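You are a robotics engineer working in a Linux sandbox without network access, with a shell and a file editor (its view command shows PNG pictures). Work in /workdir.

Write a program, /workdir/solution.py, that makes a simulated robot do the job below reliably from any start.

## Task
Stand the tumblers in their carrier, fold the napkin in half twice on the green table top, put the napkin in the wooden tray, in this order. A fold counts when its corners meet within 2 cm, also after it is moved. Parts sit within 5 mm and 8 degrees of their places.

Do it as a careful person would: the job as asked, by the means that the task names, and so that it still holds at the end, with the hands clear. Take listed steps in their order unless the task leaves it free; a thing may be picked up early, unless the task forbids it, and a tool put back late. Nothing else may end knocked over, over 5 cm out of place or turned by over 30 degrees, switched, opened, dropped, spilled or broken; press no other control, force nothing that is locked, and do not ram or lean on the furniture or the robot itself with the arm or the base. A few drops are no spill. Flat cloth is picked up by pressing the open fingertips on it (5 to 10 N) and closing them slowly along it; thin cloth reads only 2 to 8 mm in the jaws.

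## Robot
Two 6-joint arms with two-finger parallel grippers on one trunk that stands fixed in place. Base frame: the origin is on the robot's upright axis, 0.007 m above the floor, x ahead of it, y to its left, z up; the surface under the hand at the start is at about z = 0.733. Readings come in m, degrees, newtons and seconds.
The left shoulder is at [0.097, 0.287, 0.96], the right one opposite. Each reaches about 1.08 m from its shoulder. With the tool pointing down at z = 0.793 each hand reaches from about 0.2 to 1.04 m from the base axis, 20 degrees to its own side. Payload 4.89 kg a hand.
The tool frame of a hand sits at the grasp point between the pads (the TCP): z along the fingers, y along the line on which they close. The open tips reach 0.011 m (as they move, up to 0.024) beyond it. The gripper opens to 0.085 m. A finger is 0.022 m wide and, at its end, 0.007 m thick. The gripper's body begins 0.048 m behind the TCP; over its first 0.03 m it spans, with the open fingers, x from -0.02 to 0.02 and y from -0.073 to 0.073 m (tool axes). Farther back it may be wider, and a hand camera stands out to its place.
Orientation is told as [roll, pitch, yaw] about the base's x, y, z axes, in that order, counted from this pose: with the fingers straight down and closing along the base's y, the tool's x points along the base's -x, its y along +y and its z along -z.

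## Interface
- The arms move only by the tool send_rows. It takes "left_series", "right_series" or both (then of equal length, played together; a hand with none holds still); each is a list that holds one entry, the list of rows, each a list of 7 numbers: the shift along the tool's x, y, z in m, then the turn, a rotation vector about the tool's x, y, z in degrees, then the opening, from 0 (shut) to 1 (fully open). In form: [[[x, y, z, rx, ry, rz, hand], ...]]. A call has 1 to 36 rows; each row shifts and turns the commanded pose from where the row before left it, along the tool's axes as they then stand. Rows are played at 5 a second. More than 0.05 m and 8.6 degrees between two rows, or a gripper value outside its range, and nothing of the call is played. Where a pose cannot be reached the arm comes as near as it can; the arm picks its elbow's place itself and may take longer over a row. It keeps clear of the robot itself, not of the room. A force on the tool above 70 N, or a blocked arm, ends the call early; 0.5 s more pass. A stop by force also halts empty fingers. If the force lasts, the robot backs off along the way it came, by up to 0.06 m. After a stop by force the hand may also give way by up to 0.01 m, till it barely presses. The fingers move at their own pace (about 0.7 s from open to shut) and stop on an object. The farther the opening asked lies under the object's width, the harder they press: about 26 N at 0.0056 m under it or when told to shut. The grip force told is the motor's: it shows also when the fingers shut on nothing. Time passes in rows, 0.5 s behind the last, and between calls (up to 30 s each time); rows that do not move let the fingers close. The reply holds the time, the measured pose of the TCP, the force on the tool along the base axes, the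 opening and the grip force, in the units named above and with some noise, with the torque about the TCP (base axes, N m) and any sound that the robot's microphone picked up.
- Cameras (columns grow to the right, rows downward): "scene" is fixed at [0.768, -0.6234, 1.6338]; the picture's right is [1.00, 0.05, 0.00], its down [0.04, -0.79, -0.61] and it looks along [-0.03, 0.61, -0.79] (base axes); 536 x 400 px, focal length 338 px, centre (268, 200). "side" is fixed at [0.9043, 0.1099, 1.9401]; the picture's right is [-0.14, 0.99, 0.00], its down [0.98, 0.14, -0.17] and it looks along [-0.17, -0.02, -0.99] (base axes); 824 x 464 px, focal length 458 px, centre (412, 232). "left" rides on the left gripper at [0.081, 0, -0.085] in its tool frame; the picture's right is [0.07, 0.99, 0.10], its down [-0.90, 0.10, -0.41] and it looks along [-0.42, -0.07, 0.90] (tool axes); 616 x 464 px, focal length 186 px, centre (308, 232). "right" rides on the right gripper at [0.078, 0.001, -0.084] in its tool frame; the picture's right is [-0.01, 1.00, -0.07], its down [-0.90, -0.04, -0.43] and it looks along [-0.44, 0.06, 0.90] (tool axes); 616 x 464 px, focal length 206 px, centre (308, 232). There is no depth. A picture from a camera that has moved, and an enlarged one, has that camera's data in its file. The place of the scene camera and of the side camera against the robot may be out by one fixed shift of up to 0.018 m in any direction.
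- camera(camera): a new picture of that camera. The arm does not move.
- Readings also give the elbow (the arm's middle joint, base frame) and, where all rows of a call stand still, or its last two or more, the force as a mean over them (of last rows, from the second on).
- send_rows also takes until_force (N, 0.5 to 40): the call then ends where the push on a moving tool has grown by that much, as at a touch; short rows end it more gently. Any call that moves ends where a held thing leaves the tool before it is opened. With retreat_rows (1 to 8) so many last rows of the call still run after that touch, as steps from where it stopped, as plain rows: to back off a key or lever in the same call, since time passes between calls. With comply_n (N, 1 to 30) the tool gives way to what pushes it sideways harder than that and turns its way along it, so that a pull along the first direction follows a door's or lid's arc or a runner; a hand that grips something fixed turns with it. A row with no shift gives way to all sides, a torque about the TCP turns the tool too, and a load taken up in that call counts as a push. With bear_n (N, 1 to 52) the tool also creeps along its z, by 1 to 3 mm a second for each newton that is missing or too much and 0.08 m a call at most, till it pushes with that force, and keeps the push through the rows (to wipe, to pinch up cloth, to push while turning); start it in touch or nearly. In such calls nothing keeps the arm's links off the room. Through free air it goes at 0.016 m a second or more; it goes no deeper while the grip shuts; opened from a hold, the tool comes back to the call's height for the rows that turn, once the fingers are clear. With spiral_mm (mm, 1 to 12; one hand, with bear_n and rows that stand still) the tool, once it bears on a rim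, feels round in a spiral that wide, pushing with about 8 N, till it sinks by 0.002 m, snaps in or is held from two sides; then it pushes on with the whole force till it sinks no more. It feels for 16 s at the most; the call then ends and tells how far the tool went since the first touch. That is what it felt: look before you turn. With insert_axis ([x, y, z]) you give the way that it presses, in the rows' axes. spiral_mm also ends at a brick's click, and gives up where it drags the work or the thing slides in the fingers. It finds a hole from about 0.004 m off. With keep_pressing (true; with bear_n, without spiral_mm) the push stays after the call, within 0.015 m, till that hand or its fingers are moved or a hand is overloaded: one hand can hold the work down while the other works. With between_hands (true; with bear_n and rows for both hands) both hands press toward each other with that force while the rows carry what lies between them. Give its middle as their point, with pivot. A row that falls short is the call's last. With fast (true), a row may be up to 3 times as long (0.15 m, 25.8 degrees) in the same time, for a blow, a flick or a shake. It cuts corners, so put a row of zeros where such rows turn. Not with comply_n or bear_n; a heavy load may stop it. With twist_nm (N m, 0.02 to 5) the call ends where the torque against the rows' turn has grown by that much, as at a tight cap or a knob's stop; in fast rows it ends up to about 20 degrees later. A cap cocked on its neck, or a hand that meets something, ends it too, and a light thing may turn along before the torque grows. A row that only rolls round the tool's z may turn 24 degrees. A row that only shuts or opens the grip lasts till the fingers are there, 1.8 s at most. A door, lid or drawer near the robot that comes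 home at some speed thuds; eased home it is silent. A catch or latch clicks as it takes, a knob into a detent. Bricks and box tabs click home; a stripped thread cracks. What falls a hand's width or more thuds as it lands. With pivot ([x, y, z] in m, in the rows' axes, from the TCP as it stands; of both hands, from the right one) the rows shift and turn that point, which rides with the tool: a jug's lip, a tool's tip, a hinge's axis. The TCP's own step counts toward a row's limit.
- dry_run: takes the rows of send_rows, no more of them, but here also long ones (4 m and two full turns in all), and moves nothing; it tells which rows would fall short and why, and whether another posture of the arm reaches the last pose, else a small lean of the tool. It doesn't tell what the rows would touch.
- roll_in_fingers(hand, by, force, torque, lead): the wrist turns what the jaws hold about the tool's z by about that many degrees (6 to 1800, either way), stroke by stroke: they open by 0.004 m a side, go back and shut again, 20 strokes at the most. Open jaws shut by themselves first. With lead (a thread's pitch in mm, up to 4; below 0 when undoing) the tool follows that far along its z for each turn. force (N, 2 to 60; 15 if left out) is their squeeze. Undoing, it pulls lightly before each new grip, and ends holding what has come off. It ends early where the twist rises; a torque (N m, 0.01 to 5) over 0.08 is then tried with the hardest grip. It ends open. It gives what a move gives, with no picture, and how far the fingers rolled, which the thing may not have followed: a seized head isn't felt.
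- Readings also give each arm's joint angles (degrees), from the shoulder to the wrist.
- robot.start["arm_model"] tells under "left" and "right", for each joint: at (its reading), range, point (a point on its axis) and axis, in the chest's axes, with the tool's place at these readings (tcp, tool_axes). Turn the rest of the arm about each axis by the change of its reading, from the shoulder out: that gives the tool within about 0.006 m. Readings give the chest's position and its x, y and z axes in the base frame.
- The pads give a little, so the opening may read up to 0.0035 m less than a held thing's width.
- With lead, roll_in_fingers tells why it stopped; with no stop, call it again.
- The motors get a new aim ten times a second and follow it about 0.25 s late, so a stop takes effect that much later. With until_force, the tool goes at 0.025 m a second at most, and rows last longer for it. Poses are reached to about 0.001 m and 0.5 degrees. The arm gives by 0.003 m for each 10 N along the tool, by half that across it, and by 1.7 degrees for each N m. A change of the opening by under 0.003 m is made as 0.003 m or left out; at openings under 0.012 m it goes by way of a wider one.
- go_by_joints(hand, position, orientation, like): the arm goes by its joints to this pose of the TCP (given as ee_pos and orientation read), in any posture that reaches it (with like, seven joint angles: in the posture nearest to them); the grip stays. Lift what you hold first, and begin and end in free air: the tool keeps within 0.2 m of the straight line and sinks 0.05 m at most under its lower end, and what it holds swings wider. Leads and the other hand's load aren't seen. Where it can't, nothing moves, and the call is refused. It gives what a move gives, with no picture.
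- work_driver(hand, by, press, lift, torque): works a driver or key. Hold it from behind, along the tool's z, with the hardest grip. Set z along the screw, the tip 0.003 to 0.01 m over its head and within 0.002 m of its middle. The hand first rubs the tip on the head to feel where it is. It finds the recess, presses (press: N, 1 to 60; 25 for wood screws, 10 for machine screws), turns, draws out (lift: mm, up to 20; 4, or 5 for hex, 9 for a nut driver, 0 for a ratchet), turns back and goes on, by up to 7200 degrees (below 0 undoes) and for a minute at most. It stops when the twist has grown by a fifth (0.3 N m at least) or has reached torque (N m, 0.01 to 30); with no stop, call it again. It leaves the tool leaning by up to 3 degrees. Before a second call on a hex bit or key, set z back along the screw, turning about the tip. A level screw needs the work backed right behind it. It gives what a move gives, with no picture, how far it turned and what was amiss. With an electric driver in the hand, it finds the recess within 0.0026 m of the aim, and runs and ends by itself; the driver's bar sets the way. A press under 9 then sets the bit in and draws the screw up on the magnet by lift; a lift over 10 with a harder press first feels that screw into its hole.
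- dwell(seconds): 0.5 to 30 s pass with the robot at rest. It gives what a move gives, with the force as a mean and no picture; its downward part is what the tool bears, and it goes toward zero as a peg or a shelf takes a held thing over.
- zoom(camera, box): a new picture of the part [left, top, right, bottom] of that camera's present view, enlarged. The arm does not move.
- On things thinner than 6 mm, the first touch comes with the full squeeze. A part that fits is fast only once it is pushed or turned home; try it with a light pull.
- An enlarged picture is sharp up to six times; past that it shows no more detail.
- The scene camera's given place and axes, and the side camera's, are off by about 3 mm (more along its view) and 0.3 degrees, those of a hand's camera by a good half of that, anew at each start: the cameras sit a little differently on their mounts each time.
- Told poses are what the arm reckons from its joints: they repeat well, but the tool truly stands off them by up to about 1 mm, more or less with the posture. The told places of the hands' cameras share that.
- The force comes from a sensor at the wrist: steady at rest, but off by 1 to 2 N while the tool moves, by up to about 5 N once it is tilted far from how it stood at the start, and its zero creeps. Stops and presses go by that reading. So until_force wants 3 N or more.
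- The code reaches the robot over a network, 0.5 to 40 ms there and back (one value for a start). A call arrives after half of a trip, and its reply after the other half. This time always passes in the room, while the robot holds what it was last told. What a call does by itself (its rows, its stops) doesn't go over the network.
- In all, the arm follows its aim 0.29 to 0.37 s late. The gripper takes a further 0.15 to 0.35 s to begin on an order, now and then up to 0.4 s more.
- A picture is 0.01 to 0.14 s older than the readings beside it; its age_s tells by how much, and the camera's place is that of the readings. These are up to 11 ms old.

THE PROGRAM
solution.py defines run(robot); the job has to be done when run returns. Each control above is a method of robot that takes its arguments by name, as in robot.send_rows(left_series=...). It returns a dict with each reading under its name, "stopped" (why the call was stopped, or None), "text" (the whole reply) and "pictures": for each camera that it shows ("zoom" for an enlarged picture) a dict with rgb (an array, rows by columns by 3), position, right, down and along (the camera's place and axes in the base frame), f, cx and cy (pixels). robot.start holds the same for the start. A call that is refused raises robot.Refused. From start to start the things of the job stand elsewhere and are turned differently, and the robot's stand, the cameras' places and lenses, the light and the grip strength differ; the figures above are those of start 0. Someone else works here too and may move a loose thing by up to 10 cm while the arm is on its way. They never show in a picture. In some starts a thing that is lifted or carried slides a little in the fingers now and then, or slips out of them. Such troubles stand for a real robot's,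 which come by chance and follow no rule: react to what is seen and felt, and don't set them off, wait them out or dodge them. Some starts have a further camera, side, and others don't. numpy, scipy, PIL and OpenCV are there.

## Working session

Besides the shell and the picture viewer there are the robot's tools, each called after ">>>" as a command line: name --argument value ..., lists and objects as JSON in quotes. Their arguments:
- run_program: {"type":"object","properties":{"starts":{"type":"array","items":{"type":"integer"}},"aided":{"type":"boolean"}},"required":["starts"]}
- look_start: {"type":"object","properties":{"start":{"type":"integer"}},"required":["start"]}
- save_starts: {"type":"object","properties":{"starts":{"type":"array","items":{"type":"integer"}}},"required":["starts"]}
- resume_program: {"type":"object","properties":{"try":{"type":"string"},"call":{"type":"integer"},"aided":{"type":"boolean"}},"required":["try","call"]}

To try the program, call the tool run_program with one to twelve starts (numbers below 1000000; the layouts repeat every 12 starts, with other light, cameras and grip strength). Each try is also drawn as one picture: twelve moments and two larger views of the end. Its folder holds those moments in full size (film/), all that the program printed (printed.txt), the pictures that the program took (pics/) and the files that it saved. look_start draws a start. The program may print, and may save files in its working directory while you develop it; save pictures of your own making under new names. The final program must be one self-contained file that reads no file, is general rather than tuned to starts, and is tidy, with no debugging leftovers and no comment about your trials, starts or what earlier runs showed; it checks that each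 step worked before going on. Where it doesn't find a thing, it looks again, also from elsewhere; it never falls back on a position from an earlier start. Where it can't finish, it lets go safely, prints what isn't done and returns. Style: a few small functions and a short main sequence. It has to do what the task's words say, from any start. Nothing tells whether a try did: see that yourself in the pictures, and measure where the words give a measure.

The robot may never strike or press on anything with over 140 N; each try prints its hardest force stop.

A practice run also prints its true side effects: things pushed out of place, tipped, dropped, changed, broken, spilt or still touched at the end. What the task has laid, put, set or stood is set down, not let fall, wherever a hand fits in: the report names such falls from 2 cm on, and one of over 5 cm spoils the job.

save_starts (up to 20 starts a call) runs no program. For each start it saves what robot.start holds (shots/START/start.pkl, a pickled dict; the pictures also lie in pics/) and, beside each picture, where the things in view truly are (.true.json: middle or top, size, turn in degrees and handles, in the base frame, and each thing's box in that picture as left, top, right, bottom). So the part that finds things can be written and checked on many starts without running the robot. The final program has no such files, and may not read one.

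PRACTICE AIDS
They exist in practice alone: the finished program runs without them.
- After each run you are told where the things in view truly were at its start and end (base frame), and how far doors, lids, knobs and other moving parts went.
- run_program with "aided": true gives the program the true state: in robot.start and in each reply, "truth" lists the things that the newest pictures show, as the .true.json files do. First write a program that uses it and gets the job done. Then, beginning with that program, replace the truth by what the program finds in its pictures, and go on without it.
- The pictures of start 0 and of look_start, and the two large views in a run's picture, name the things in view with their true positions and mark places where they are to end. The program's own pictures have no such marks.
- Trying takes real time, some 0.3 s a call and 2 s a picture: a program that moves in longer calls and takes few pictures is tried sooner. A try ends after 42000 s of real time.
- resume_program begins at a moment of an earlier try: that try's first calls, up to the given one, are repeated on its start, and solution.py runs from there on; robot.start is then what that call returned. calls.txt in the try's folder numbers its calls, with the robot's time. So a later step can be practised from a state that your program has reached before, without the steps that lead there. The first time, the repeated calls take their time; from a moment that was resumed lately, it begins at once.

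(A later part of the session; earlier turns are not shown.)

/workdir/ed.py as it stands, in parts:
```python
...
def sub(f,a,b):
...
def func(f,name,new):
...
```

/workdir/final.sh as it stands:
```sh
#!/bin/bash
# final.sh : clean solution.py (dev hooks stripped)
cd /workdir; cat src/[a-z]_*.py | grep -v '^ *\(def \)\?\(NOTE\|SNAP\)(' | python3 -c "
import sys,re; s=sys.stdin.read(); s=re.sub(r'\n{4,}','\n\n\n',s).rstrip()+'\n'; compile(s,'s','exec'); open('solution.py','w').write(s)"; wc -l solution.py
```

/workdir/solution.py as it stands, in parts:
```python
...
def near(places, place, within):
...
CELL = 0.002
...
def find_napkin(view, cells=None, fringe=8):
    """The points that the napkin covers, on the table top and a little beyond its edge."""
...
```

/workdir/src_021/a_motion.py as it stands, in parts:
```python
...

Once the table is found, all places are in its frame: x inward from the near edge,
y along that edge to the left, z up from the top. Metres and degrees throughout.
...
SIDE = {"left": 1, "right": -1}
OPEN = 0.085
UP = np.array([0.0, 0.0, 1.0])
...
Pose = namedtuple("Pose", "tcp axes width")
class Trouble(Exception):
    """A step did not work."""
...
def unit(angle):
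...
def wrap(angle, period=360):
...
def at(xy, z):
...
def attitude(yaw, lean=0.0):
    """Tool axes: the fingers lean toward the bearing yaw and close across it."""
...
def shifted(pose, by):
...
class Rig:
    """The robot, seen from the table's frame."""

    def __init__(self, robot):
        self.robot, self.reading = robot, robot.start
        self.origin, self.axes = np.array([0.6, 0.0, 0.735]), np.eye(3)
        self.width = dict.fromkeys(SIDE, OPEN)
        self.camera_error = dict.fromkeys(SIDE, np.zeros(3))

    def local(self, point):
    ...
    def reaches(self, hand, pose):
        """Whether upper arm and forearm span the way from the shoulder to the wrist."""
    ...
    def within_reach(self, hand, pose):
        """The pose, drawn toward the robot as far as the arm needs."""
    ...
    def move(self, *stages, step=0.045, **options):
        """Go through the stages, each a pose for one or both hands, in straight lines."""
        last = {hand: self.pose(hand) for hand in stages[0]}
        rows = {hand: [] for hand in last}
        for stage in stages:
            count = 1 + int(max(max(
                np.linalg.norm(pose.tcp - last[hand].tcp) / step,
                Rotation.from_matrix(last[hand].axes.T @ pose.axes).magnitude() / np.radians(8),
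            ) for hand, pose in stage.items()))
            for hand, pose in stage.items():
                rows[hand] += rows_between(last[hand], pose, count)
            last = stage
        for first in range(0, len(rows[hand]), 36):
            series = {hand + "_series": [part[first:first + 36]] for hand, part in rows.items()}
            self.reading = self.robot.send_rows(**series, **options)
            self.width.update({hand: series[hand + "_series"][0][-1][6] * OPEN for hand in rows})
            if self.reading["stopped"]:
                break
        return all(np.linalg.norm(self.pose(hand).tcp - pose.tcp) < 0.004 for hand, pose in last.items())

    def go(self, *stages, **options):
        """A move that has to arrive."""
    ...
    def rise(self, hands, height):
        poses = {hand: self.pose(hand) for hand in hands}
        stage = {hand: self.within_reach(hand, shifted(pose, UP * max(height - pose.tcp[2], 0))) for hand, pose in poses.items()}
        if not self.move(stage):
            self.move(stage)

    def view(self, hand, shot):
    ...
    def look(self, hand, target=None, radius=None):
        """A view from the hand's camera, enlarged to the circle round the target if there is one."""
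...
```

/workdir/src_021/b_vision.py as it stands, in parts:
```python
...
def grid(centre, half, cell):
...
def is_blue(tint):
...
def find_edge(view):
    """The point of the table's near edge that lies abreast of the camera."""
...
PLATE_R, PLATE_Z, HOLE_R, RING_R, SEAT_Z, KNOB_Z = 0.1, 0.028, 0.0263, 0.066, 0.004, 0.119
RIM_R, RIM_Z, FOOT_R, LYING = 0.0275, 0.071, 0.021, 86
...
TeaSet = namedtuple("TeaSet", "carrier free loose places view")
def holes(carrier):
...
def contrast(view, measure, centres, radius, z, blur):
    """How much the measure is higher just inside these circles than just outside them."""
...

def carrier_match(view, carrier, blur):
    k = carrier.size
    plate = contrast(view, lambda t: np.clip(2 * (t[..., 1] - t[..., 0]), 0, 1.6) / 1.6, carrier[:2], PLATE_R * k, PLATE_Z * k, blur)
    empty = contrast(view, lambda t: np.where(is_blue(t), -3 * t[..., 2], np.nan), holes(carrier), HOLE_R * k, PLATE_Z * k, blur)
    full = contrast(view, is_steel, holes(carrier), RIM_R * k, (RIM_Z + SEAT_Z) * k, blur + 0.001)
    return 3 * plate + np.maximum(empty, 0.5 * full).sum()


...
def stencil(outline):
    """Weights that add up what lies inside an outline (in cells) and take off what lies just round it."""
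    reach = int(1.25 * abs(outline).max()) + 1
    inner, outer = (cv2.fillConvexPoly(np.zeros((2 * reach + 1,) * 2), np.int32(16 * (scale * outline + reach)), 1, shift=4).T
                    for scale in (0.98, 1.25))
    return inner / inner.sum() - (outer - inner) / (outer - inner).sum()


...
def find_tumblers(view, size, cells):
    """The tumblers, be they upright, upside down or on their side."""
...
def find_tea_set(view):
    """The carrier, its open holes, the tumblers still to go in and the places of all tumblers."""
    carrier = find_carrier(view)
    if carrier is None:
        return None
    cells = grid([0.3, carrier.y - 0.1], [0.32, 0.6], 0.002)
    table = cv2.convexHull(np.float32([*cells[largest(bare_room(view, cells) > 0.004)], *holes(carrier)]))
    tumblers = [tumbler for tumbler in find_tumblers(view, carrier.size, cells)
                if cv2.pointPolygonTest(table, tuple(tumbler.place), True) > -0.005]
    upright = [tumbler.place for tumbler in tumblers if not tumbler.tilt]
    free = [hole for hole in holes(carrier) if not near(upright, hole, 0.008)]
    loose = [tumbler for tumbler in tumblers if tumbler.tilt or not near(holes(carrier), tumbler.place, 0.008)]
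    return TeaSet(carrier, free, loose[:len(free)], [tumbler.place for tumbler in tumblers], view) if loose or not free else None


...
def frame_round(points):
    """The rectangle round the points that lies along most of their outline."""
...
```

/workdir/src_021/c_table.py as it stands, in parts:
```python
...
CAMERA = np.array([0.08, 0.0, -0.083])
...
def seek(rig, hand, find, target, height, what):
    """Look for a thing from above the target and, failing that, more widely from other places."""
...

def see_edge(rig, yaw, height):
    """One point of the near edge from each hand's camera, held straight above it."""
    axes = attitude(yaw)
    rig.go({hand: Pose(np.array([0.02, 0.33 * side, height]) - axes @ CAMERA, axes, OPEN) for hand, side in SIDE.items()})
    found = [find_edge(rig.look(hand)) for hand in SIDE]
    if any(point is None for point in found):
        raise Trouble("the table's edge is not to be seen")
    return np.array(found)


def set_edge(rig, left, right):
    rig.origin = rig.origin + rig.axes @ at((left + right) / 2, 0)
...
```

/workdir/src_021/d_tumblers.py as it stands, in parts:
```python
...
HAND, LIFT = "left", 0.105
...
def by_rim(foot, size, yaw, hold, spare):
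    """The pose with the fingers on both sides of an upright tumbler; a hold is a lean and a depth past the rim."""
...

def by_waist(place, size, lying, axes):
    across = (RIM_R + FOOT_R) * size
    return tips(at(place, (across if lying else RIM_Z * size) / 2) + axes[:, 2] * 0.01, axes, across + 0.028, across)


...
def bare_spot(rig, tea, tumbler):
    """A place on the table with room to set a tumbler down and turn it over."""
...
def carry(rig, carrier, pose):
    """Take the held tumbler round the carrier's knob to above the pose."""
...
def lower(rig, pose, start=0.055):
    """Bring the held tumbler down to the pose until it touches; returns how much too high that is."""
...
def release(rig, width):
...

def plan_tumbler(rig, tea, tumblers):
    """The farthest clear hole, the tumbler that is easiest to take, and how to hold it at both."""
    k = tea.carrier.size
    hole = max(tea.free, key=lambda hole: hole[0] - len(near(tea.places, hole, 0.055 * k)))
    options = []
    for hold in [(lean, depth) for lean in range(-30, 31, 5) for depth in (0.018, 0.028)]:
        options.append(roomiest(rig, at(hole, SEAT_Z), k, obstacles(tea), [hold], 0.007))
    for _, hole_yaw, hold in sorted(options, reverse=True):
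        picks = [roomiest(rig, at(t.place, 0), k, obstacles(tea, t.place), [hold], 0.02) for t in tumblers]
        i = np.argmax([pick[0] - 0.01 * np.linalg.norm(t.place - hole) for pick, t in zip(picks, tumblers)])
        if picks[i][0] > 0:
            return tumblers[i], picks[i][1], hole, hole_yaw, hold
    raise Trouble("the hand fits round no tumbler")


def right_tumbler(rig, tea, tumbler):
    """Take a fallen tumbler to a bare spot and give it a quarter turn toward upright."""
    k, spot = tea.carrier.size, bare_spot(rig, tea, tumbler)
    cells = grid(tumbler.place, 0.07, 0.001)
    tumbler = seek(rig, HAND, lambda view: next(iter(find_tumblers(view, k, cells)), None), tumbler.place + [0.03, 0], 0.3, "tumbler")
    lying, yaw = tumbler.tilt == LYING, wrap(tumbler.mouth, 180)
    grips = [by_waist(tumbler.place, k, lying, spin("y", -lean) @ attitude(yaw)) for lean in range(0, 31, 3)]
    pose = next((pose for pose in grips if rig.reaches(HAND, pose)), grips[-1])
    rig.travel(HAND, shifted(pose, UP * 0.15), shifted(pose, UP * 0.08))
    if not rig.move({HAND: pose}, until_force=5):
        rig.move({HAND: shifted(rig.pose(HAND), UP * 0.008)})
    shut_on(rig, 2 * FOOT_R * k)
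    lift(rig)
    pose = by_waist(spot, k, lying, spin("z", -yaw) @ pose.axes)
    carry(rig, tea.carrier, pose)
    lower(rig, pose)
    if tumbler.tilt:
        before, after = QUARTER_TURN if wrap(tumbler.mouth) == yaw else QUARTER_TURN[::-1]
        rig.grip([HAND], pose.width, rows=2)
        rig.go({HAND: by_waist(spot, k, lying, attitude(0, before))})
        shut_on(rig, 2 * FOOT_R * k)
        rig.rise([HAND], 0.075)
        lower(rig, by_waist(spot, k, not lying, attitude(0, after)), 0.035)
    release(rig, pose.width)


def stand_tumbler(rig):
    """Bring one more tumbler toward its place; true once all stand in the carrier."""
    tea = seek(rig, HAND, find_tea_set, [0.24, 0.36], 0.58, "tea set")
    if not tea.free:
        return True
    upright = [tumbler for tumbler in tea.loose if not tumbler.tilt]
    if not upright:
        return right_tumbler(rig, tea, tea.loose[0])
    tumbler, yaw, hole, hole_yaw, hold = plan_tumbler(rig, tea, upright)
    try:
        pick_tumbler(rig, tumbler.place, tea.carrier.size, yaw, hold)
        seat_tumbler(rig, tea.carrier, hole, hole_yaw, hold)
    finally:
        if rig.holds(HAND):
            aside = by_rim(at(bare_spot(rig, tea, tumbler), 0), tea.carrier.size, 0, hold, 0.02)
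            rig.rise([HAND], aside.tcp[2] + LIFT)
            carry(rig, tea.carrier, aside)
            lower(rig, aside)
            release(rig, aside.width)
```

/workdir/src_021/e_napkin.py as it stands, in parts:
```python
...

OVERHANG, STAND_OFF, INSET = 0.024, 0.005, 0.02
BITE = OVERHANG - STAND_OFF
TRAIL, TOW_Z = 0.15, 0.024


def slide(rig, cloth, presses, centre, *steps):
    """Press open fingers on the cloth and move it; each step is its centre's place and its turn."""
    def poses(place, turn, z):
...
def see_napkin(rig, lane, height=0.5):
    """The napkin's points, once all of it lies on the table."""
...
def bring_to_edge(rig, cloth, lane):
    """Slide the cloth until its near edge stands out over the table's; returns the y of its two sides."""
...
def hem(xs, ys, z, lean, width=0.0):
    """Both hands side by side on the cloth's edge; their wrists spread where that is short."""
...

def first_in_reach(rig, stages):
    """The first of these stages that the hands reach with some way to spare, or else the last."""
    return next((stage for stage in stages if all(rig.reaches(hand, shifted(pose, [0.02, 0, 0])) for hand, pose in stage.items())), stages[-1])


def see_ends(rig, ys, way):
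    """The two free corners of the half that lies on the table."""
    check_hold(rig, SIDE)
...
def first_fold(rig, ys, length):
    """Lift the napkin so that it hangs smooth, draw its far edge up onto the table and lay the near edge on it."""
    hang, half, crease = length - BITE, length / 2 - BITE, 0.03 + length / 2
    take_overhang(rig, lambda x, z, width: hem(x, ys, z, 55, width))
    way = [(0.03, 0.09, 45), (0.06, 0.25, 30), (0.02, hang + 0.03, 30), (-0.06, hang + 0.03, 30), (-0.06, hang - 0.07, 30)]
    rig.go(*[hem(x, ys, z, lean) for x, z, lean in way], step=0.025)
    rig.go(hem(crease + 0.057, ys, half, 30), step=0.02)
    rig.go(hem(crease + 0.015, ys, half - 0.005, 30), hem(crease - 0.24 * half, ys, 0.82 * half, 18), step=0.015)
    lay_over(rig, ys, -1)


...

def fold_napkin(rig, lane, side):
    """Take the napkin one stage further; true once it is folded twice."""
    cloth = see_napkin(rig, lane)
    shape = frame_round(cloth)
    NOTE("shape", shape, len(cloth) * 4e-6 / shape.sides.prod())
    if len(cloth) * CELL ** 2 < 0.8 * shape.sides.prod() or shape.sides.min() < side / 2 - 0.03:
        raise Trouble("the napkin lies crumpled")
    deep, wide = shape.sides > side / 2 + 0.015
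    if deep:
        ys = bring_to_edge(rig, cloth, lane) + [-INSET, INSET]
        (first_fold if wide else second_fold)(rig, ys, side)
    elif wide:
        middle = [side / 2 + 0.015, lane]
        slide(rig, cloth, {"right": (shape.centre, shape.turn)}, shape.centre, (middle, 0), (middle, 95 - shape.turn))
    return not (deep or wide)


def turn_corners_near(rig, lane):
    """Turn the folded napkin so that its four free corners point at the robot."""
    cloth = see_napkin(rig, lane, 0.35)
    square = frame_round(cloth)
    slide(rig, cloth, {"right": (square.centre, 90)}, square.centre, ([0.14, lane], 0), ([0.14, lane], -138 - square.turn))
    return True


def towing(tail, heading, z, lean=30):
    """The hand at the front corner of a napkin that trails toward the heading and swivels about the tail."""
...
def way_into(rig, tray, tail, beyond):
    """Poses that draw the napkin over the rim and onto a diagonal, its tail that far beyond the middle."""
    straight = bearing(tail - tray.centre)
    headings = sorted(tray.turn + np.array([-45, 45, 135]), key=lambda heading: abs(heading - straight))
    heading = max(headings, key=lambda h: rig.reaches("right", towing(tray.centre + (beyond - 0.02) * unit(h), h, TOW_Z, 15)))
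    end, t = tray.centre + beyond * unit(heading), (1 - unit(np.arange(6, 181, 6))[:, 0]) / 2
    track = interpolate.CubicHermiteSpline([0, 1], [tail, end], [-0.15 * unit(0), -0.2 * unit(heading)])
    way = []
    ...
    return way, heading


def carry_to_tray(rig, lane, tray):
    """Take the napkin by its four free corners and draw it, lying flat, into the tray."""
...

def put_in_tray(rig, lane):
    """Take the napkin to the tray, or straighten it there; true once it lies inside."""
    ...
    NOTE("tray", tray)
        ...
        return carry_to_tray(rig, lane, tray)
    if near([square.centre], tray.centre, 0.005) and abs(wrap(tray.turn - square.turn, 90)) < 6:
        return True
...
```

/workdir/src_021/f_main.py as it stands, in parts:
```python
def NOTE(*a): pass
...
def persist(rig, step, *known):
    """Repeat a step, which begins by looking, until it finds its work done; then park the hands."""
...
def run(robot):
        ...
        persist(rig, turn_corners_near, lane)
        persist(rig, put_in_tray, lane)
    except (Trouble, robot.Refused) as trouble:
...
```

View /workdir/v/a.png

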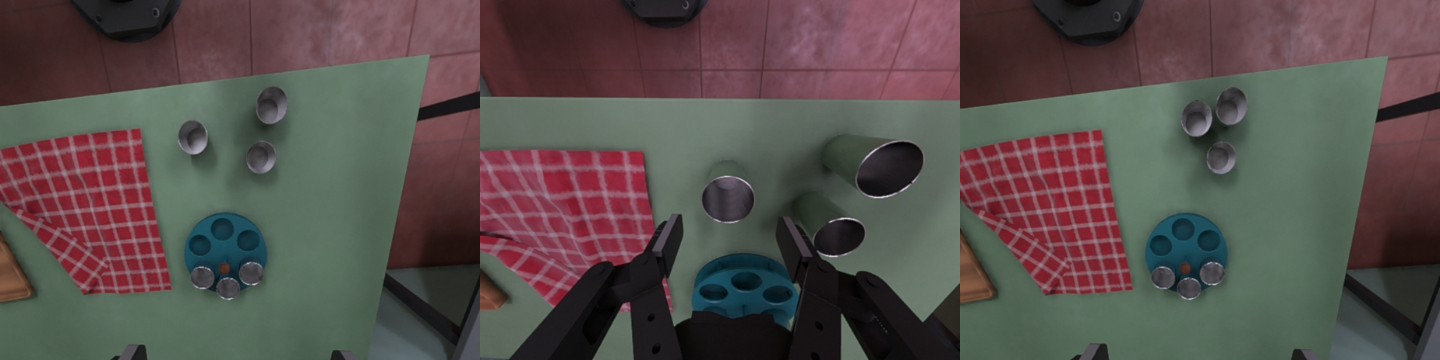

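```bash
cd /workdir && python3 - <<'E'
from ed import *
A,B,C,D,N,F=['src/'+f for f in ('a_motion.py','b_vision.py','c_table.py','d_tumblers.py','e_napkin.py','f_main.py')]
sub(A,'''Once the table is found''','''Things are found with the hands' cameras. The napkin is always taken by its faces, after
open fingers have pressed on it and slid it a little over the table's edge.

Once the table is found''')
sub(A,'''"""The robot, seen from the table's frame."""''','''"""The robot, seen from the table's frame, which is only a place to look until find_table has set it."""''')
sub(A,'''        poses = {hand: self.pose(hand) for hand in hands}
        stage = {hand: self.within_reach(hand, shifted(pose, UP * max(height - pose.tcp[2], 0))) for hand, pose in poses.items()}
''','''        ways = {hand: UP * max(height - self.pose(hand).tcp[2], 0) for hand in hands}
        stage = {hand: self.within_reach(hand, shifted(self.pose(hand), way)) for hand, way in ways.items()}
''')
sub(A,'''in straight lines."""''','''in straight lines; true on arrival."""''')
func(B,'carrier_match','''def blueness(tint):
    return np.clip(1.25 * (tint[..., 1] - tint[..., 0]), 0, 1)


def blue_shade(tint):
    return np.where(is_blue(tint), -3 * tint[..., 2], np.nan)


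def carrier_match(view, carrier, blur):
    """How well the carrier's outline and its holes, empty or filled, fit the view."""
    k = carrier.size
    plate = contrast(view, blueness, carrier[:2], PLATE_R * k, PLATE_Z * k, blur)
    empty = contrast(view, blue_shade, holes(carrier), HOLE_R * k, PLATE_Z * k, blur)
    full = contrast(view, is_steel, holes(carrier), RIM_R * k, (RIM_Z + SEAT_Z) * k, blur + 0.001)
    return 3 * plate + np.maximum(empty, 0.5 * full).sum()
''')
sub(B,'''    inner, outer = (cv2.fillConvexPoly(np.zeros((2 * reach + 1,) * 2), np.int32(16 * (scale * outline + reach)), 1, shift=4).T
                    for scale in (0.98, 1.25))
''','''    polygons = [np.int32(16 * (scale * outline + reach)) for scale in (0.98, 1.25)]
    inner, outer = (cv2.fillConvexPoly(np.zeros((2 * reach + 1,) * 2), polygon, 1, shift=4).T for polygon in polygons)
''')
sub(B,'''    return TeaSet(carrier, free, loose[:len(free)], [tumbler.place for tumbler in tumblers], view) if loose or not free else None
''','''    if free and not loose:
        return None
    return TeaSet(carrier, free, loose[:len(free)], [tumbler.place for tumbler in tumblers], view)
''')
func(C,'see_edge','''def see_edge(rig, yaw, height):
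    """One point of the near edge from each hand's camera, held straight above it."""
    axes = attitude(yaw)
    for x, y, higher in ((0.02, 0.33, 0), (0.02, 0.24, 0.05), (-0.06, 0.3, 0.08)):
        cameras = {hand: np.array([x, y * side, height + higher]) for hand, side in SIDE.items()}
        rig.go({hand: Pose(camera - axes @ CAMERA, axes, OPEN) for hand, camera in cameras.items()})
        found = [find_edge(rig.look(hand)) for hand in SIDE]
        if all(point is not None for point in found):
            return np.array(found)
    raise Trouble("the table's edge is not to be seen")
''')
sub(D,'''def right_tumbler(rig, tea, tumbler):''','''def see_tumbler(rig, place, size):
    def find(view):
        return next(iter(find_tumblers(view, size, grid(place, 0.07, 0.001))), None)

    return seek(rig, HAND, find, place + [0.03, 0], 0.3, "tumbler")


def right_tumbler(rig, tea, tumbler):''')
sub(D,'''    cells = grid(tumbler.place, 0.07, 0.001)
    tumbler = seek(rig, HAND, lambda view: next(iter(find_tumblers(view, k, cells)), None), tumbler.place + [0.03, 0], 0.3, "tumbler")
''','''    tumbler = see_tumbler(rig, tumbler.place, k)
''')
sub(D,'''            aside = by_rim(at(bare_spot(rig, tea, tumbler), 0), tea.carrier.size, 0, hold, 0.02)
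            rig.rise([HAND], aside.tcp[2] + LIFT)
            carry(rig, tea.carrier, aside)
            lower(rig, aside)
            release(rig, aside.width)
''','''            set_aside(rig, tea, tumbler, hold)
''')
sub(D,'''def plan_tumbler(''','''def set_aside(rig, tea, tumbler, hold):
    pose = by_rim(at(bare_spot(rig, tea, tumbler), 0), tea.carrier.size, 0, hold, 0.02)
    rig.rise([HAND], pose.tcp[2] + LIFT)
    carry(rig, tea.carrier, pose)
    lower(rig, pose)
    release(rig, pose.width)


def plan_tumbler(''')
sub(D,'''def by_waist(place, size, lying, axes):
''','''def by_waist(place, size, lying, axes):
    """The pose with the fingers on both sides of a tumbler's middle."""
''')
sub(N,'''OVERHANG, STAND_OFF, INSET = 0.024, 0.005, 0.02
BITE = OVERHANG - STAND_OFF
TRAIL, TOW_Z = 0.15, 0.024
''','''OVERHANG = 0.024  # how far the cloth is slid over the table's edge
STAND_OFF = 0.005  # from that edge to the fingertips
BITE = OVERHANG - STAND_OFF
INSET = 0.02  # from the cloth's side to the fingers' middle
TRAIL, TOW_Z = 0.15, 0.024  # a drawn napkin swivels this far behind a hand that is this high
''')
func(N,'first_in_reach','''def first_in_reach(rig, stages):
    """The first of these stages that the hands reach with some way to spare, or else the last."""
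    for stage in stages:
        if all(rig.reaches(hand, shifted(pose, [0.02, 0, 0])) for hand, pose in stage.items()):
            break
    return stage
''')
sub(N,'''    way = [(0.03, 0.09, 45), (0.06, 0.25, 30), (0.02, hang + 0.03, 30), (-0.06, hang + 0.03, 30), (-0.06, hang - 0.07, 30)]
    rig.go(*[hem(x, ys, z, lean) for x, z, lean in way], step=0.025)
''','''    way = [(0.06, 0.25), (0.02, hang + 0.03), (-0.06, hang + 0.03), (-0.06, hang - 0.07)]
    rig.go(hem(0.03, ys, 0.09, 45), *[hem(x, ys, z, 30) for x, z in way], step=0.025)
''')
sub(N,'''def fold_napkin(rig''','''def unfolded(shape, side):
    """Whether the cloth is too deep, and too wide, for a half whose corners meet."""
    return shape.sides > side / 2 + 0.015


def fold_napkin(rig''')
sub(N,'deep, wide = shape.sides > side / 2 + 0.015','deep, wide = unfolded(shape, side)')
func(N,'turn_corners_near','''def turn_corners_near(rig, lane):
    """Turn the folded napkin so that its four free corners point at the robot; true once it lies so."""
    cloth = see_napkin(rig, lane, 0.35)
    square, middle = frame_round(cloth), [0.14, lane]
    if abs(square.turn) > 30:
        return True
    slide(rig, cloth, {"right": (square.centre, 90)}, square.centre, (middle, 0), (middle, -138 - square.turn))
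''')
sub(N,'''    heading = max(headings, key=lambda h: rig.reaches("right", towing(tray.centre + (beyond - 0.02) * unit(h), h, TOW_Z, 15)))
''','''    ends = [towing(tray.centre + (beyond - 0.02) * unit(heading), heading, TOW_Z, 15) for heading in headings]
    heading = headings[np.argmax([rig.reaches("right", pose) for pose in ends])]
''')
sub(N,'tray.centre, 0.005) and abs(wrap(tray.turn - square.turn, 90)) < 6','tray.centre, 0.003) and abs(wrap(tray.turn - square.turn, 90)) < 5')
E
awk 'length>120{print FILENAME":"FNR": "$0}' src/*.py; grep -h "NOTE end S\|NOTE lane\|NOTE shape" runs/020_start{194,195,197,200,201,202}/log.txt runs/019*/log.txt | sed 's/.*sides=//; s/NOTE lane [-0-9.e]* /\nside /' | cut -c1-20 | tr -d ' ()' | tr '\n' ' ' | sed 's/side/\nside/g'
```

```text
 
side0.3543020490385 [0.3645,0.3561] [0.1807,0.3613] [0.3599,0.1802] [0.1782,0.1844] [0.1778,0.1832] [0.1771,0.1748] [0.1771,0.1746]  
side0.3601608223806 [0.3622,0.3602] [0.1819,0.3613] [0.3563,0.1844] [0.1796,0.1812] [0.1768,0.1853] [0.1787,0.1808] [0.1788,0.1818]  
side0.3520751943206 [0.3574,0.3521] [0.1792,0.3568] [0.3568,0.1796] [0.1786,0.1823] [0.1736,0.153] [0.1753,0.1753]  
side0.3560000061988 [0.3663,0.3561] [0.1798,0.3603] [0.3549,0.1817] [0.1765,0.1821] [0.1739,0.1739] [0.1709,0.1722] [0.1733,0.1759]  
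side0.3560838686343 [0.3669,0.3541] [0.1631,0.3667] [0.3613,0.1634] [0.1811,0.1675] [0.175,0.163] [0.1777,0.166] [0.1764,0.1641]  
side0.3574931722712 [0.3686,0.3572] [0.1797,0.361] [0.3616,0.181] [0.1801,0.1841] [0.181,0.1824] [0.1744,0.1762]  
side0.3540000170469 [0.366,0.354]0. [0.1792,0.362] [0.3623,0.1799] [0.178,0.1851] [0.1793,0.1952] [0.1777,0.1801]  
side0.3542322362086 [0.3666,0.3562] [0.1815,0.3661] [0.3639,0.1808] [0.1824,0.1858] [0.1782,0.19] [0.1778,0.1913] [0.1761,0.1801] [0.1765,0.1787]  
side0.3560000061988 [0.366,0.356]0. [0.1811,0.3646] [0.3649,0.1807] [0.181,0.1851] [0.1781,0.1898] [0.1802,0.1782] [0.1787,0.1783]  
side0.3581783475879 [0.3627,0.3582] [0.1815,0.3655] [0.3672,0.1832] [0.1816,0.1884] [0.1796,0.1929] [0.1833,0.1852]  
side0.3573550705674 [0.3683,0.3567] [0.1807,0.3624] [0.3615,0.1804] [0.1807,0.1828] [0.1771,0.1752] [0.1764,0.1753]  
side0.3562147678856 [0.362,0.3562] [0.1809,0.368] [0.3669,0.1847] [0.1816,0.1865] [0.1895,0.1796] [0.1761,0.1771] [0.1738,0.177]  
side0.3544402914601 [0.3642,0.3527] [0.1806,0.3601] [0.3618,0.1809] [0.1783,0.1865] [0.1783,0.1697] [0.1834,0.1819] [0.1821,0.1814]  
side0.3500839433928 [0.361,0.3502] [0.1812,0.3602] [0.3556,0.1817] [0.175,0.1883] [0.1811,0.1706] [0.1744,0.1861] [0.1741,0.1862] 
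```

```bash
cd /workdir && python3 - <<'E'
from ed import *
N,F='src/e_napkin.py','src/f_main.py'
sub(N,'''def unfolded(shape, side):
    """Whether the cloth is too deep, and too wide, for a half whose corners meet."""
    return shape.sides > side / 2 + 0.015
''','''def check_quarter(shape, side):
    if shape.sides.max() > side / 2 + SLACK:
        raise Trouble("the napkin's corners do not meet")
''')
sub(N,'''TRAIL, TOW_Z''','''SLACK = 0.02  # how much larger than its half a folded cloth may look
TRAIL, TOW_Z''')
func(N,'fold_napkin','''def fold_napkin(rig, lane, side):
    """Take the napkin one stage further; true once it is folded twice."""
    cloth = see_napkin(rig, lane)
    shape = frame_round(cloth)
    NOTE("shape", shape, len(cloth) * 4e-6 / shape.sides.prod())
    if len(cloth) * CELL ** 2 < 0.75 * shape.sides.prod() or shape.sides.min() < 0.4 * side:
        raise Trouble("the napkin lies crumpled")
    deep, wide = shape.sides > 0.75 * side
    if wide and shape.sides[0] < side / 2 + SLACK:
        middle = [side / 2 + 0.015, lane]
        slide(rig, cloth, {"right": (shape.centre, shape.turn)}, shape.centre, (middle, 0), (middle, 95 - shape.turn))
    elif deep or wide:
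        ys = bring_to_edge(rig, cloth, lane) + [-INSET, INSET]
        (first_fold if wide else second_fold)(rig, ys, side)
    else:
        check_quarter(shape, side)
    return not (deep or wide)
''')
func(N,'put_in_tray','''def put_in_tray(rig, lane, side):
    """Take the napkin to the tray, or straighten it there; true once it lies in its middle."""
    tray = seek(rig, "right", find_tray, [0.27, lane - 0.37], 0.45, "tray")
    NOTE("tray", tray)
    cloth = find_napkin(rig.look("right"), fringe=0)
    square = None if cloth is None else frame_round(cloth)
    NOTE("end", square)
    if square is None or not near([square.centre], tray.centre, 0.15):
        return carry_to_tray(rig, lane, tray)
    askew = wrap(tray.turn - square.turn, 90)
    if abs(askew) > 5 or not near([square.centre], tray.centre, 0.003):
        return slide(rig, cloth, {"right": (square.centre, 0)}, square.centre, (tray.centre, askew))
    check_quarter(square, side)
    return True
''')
sub(F,'persist(rig, put_in_tray, lane)','persist(rig, put_in_tray, lane, side)')
E
grep -h "NOTE shape" runs/01[89]*/log.txt runs/020*/log.txt | awk '{print $NF}' | sort -n | head -12 | cut -c1-5 | tr '\n' ' '; ./final.sh; python3 - <<'E'
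import ast,builtins,re
src=open('/workdir/solution.py').read(); t=ast.parse(src)
defs=[n.name for n in ast.walk(t) if isinstance(n,(ast.FunctionDef,ast.ClassDef))]+[x.id for n in t.body if isinstance(n,ast.Assign) for x in ast.walk(n.targets[0]) if isinstance(x,ast.Name)]
print('unused',[d for d in defs if len(re.findall(r'\b%s\b'%d,src))<2], len(defs))
import symtable
g=symtable.symtable(src,'s','exec'); top={s.get_name() for s in g.get_symbols() if s.is_assigned() or s.is_imported() or s.is_namespace()}
def walk(tb):
    for s in tb.get_symbols():
        if s.is_global() and s.get_name() not in top and not hasattr(builtins,s.get_name()): print('undefined',s.get_name(),tb.get_name())
    for c in tb.get_children(): walk(c)
walk(g)
E
```

```text
0.719 0.811 0.813 0.814 0.816 0.818 0.862 0.863 0.894 0.916 0.942 0.944 994 solution.py
unused ['run'] 144
```

```bash
cd /workdir && sed -i 's/CELL \*\* 2 < 0.75 \* shape/CELL ** 2 < 0.7 * shape/' src/e_napkin.py && ./final.sh
```

```text
994 solution.py
```

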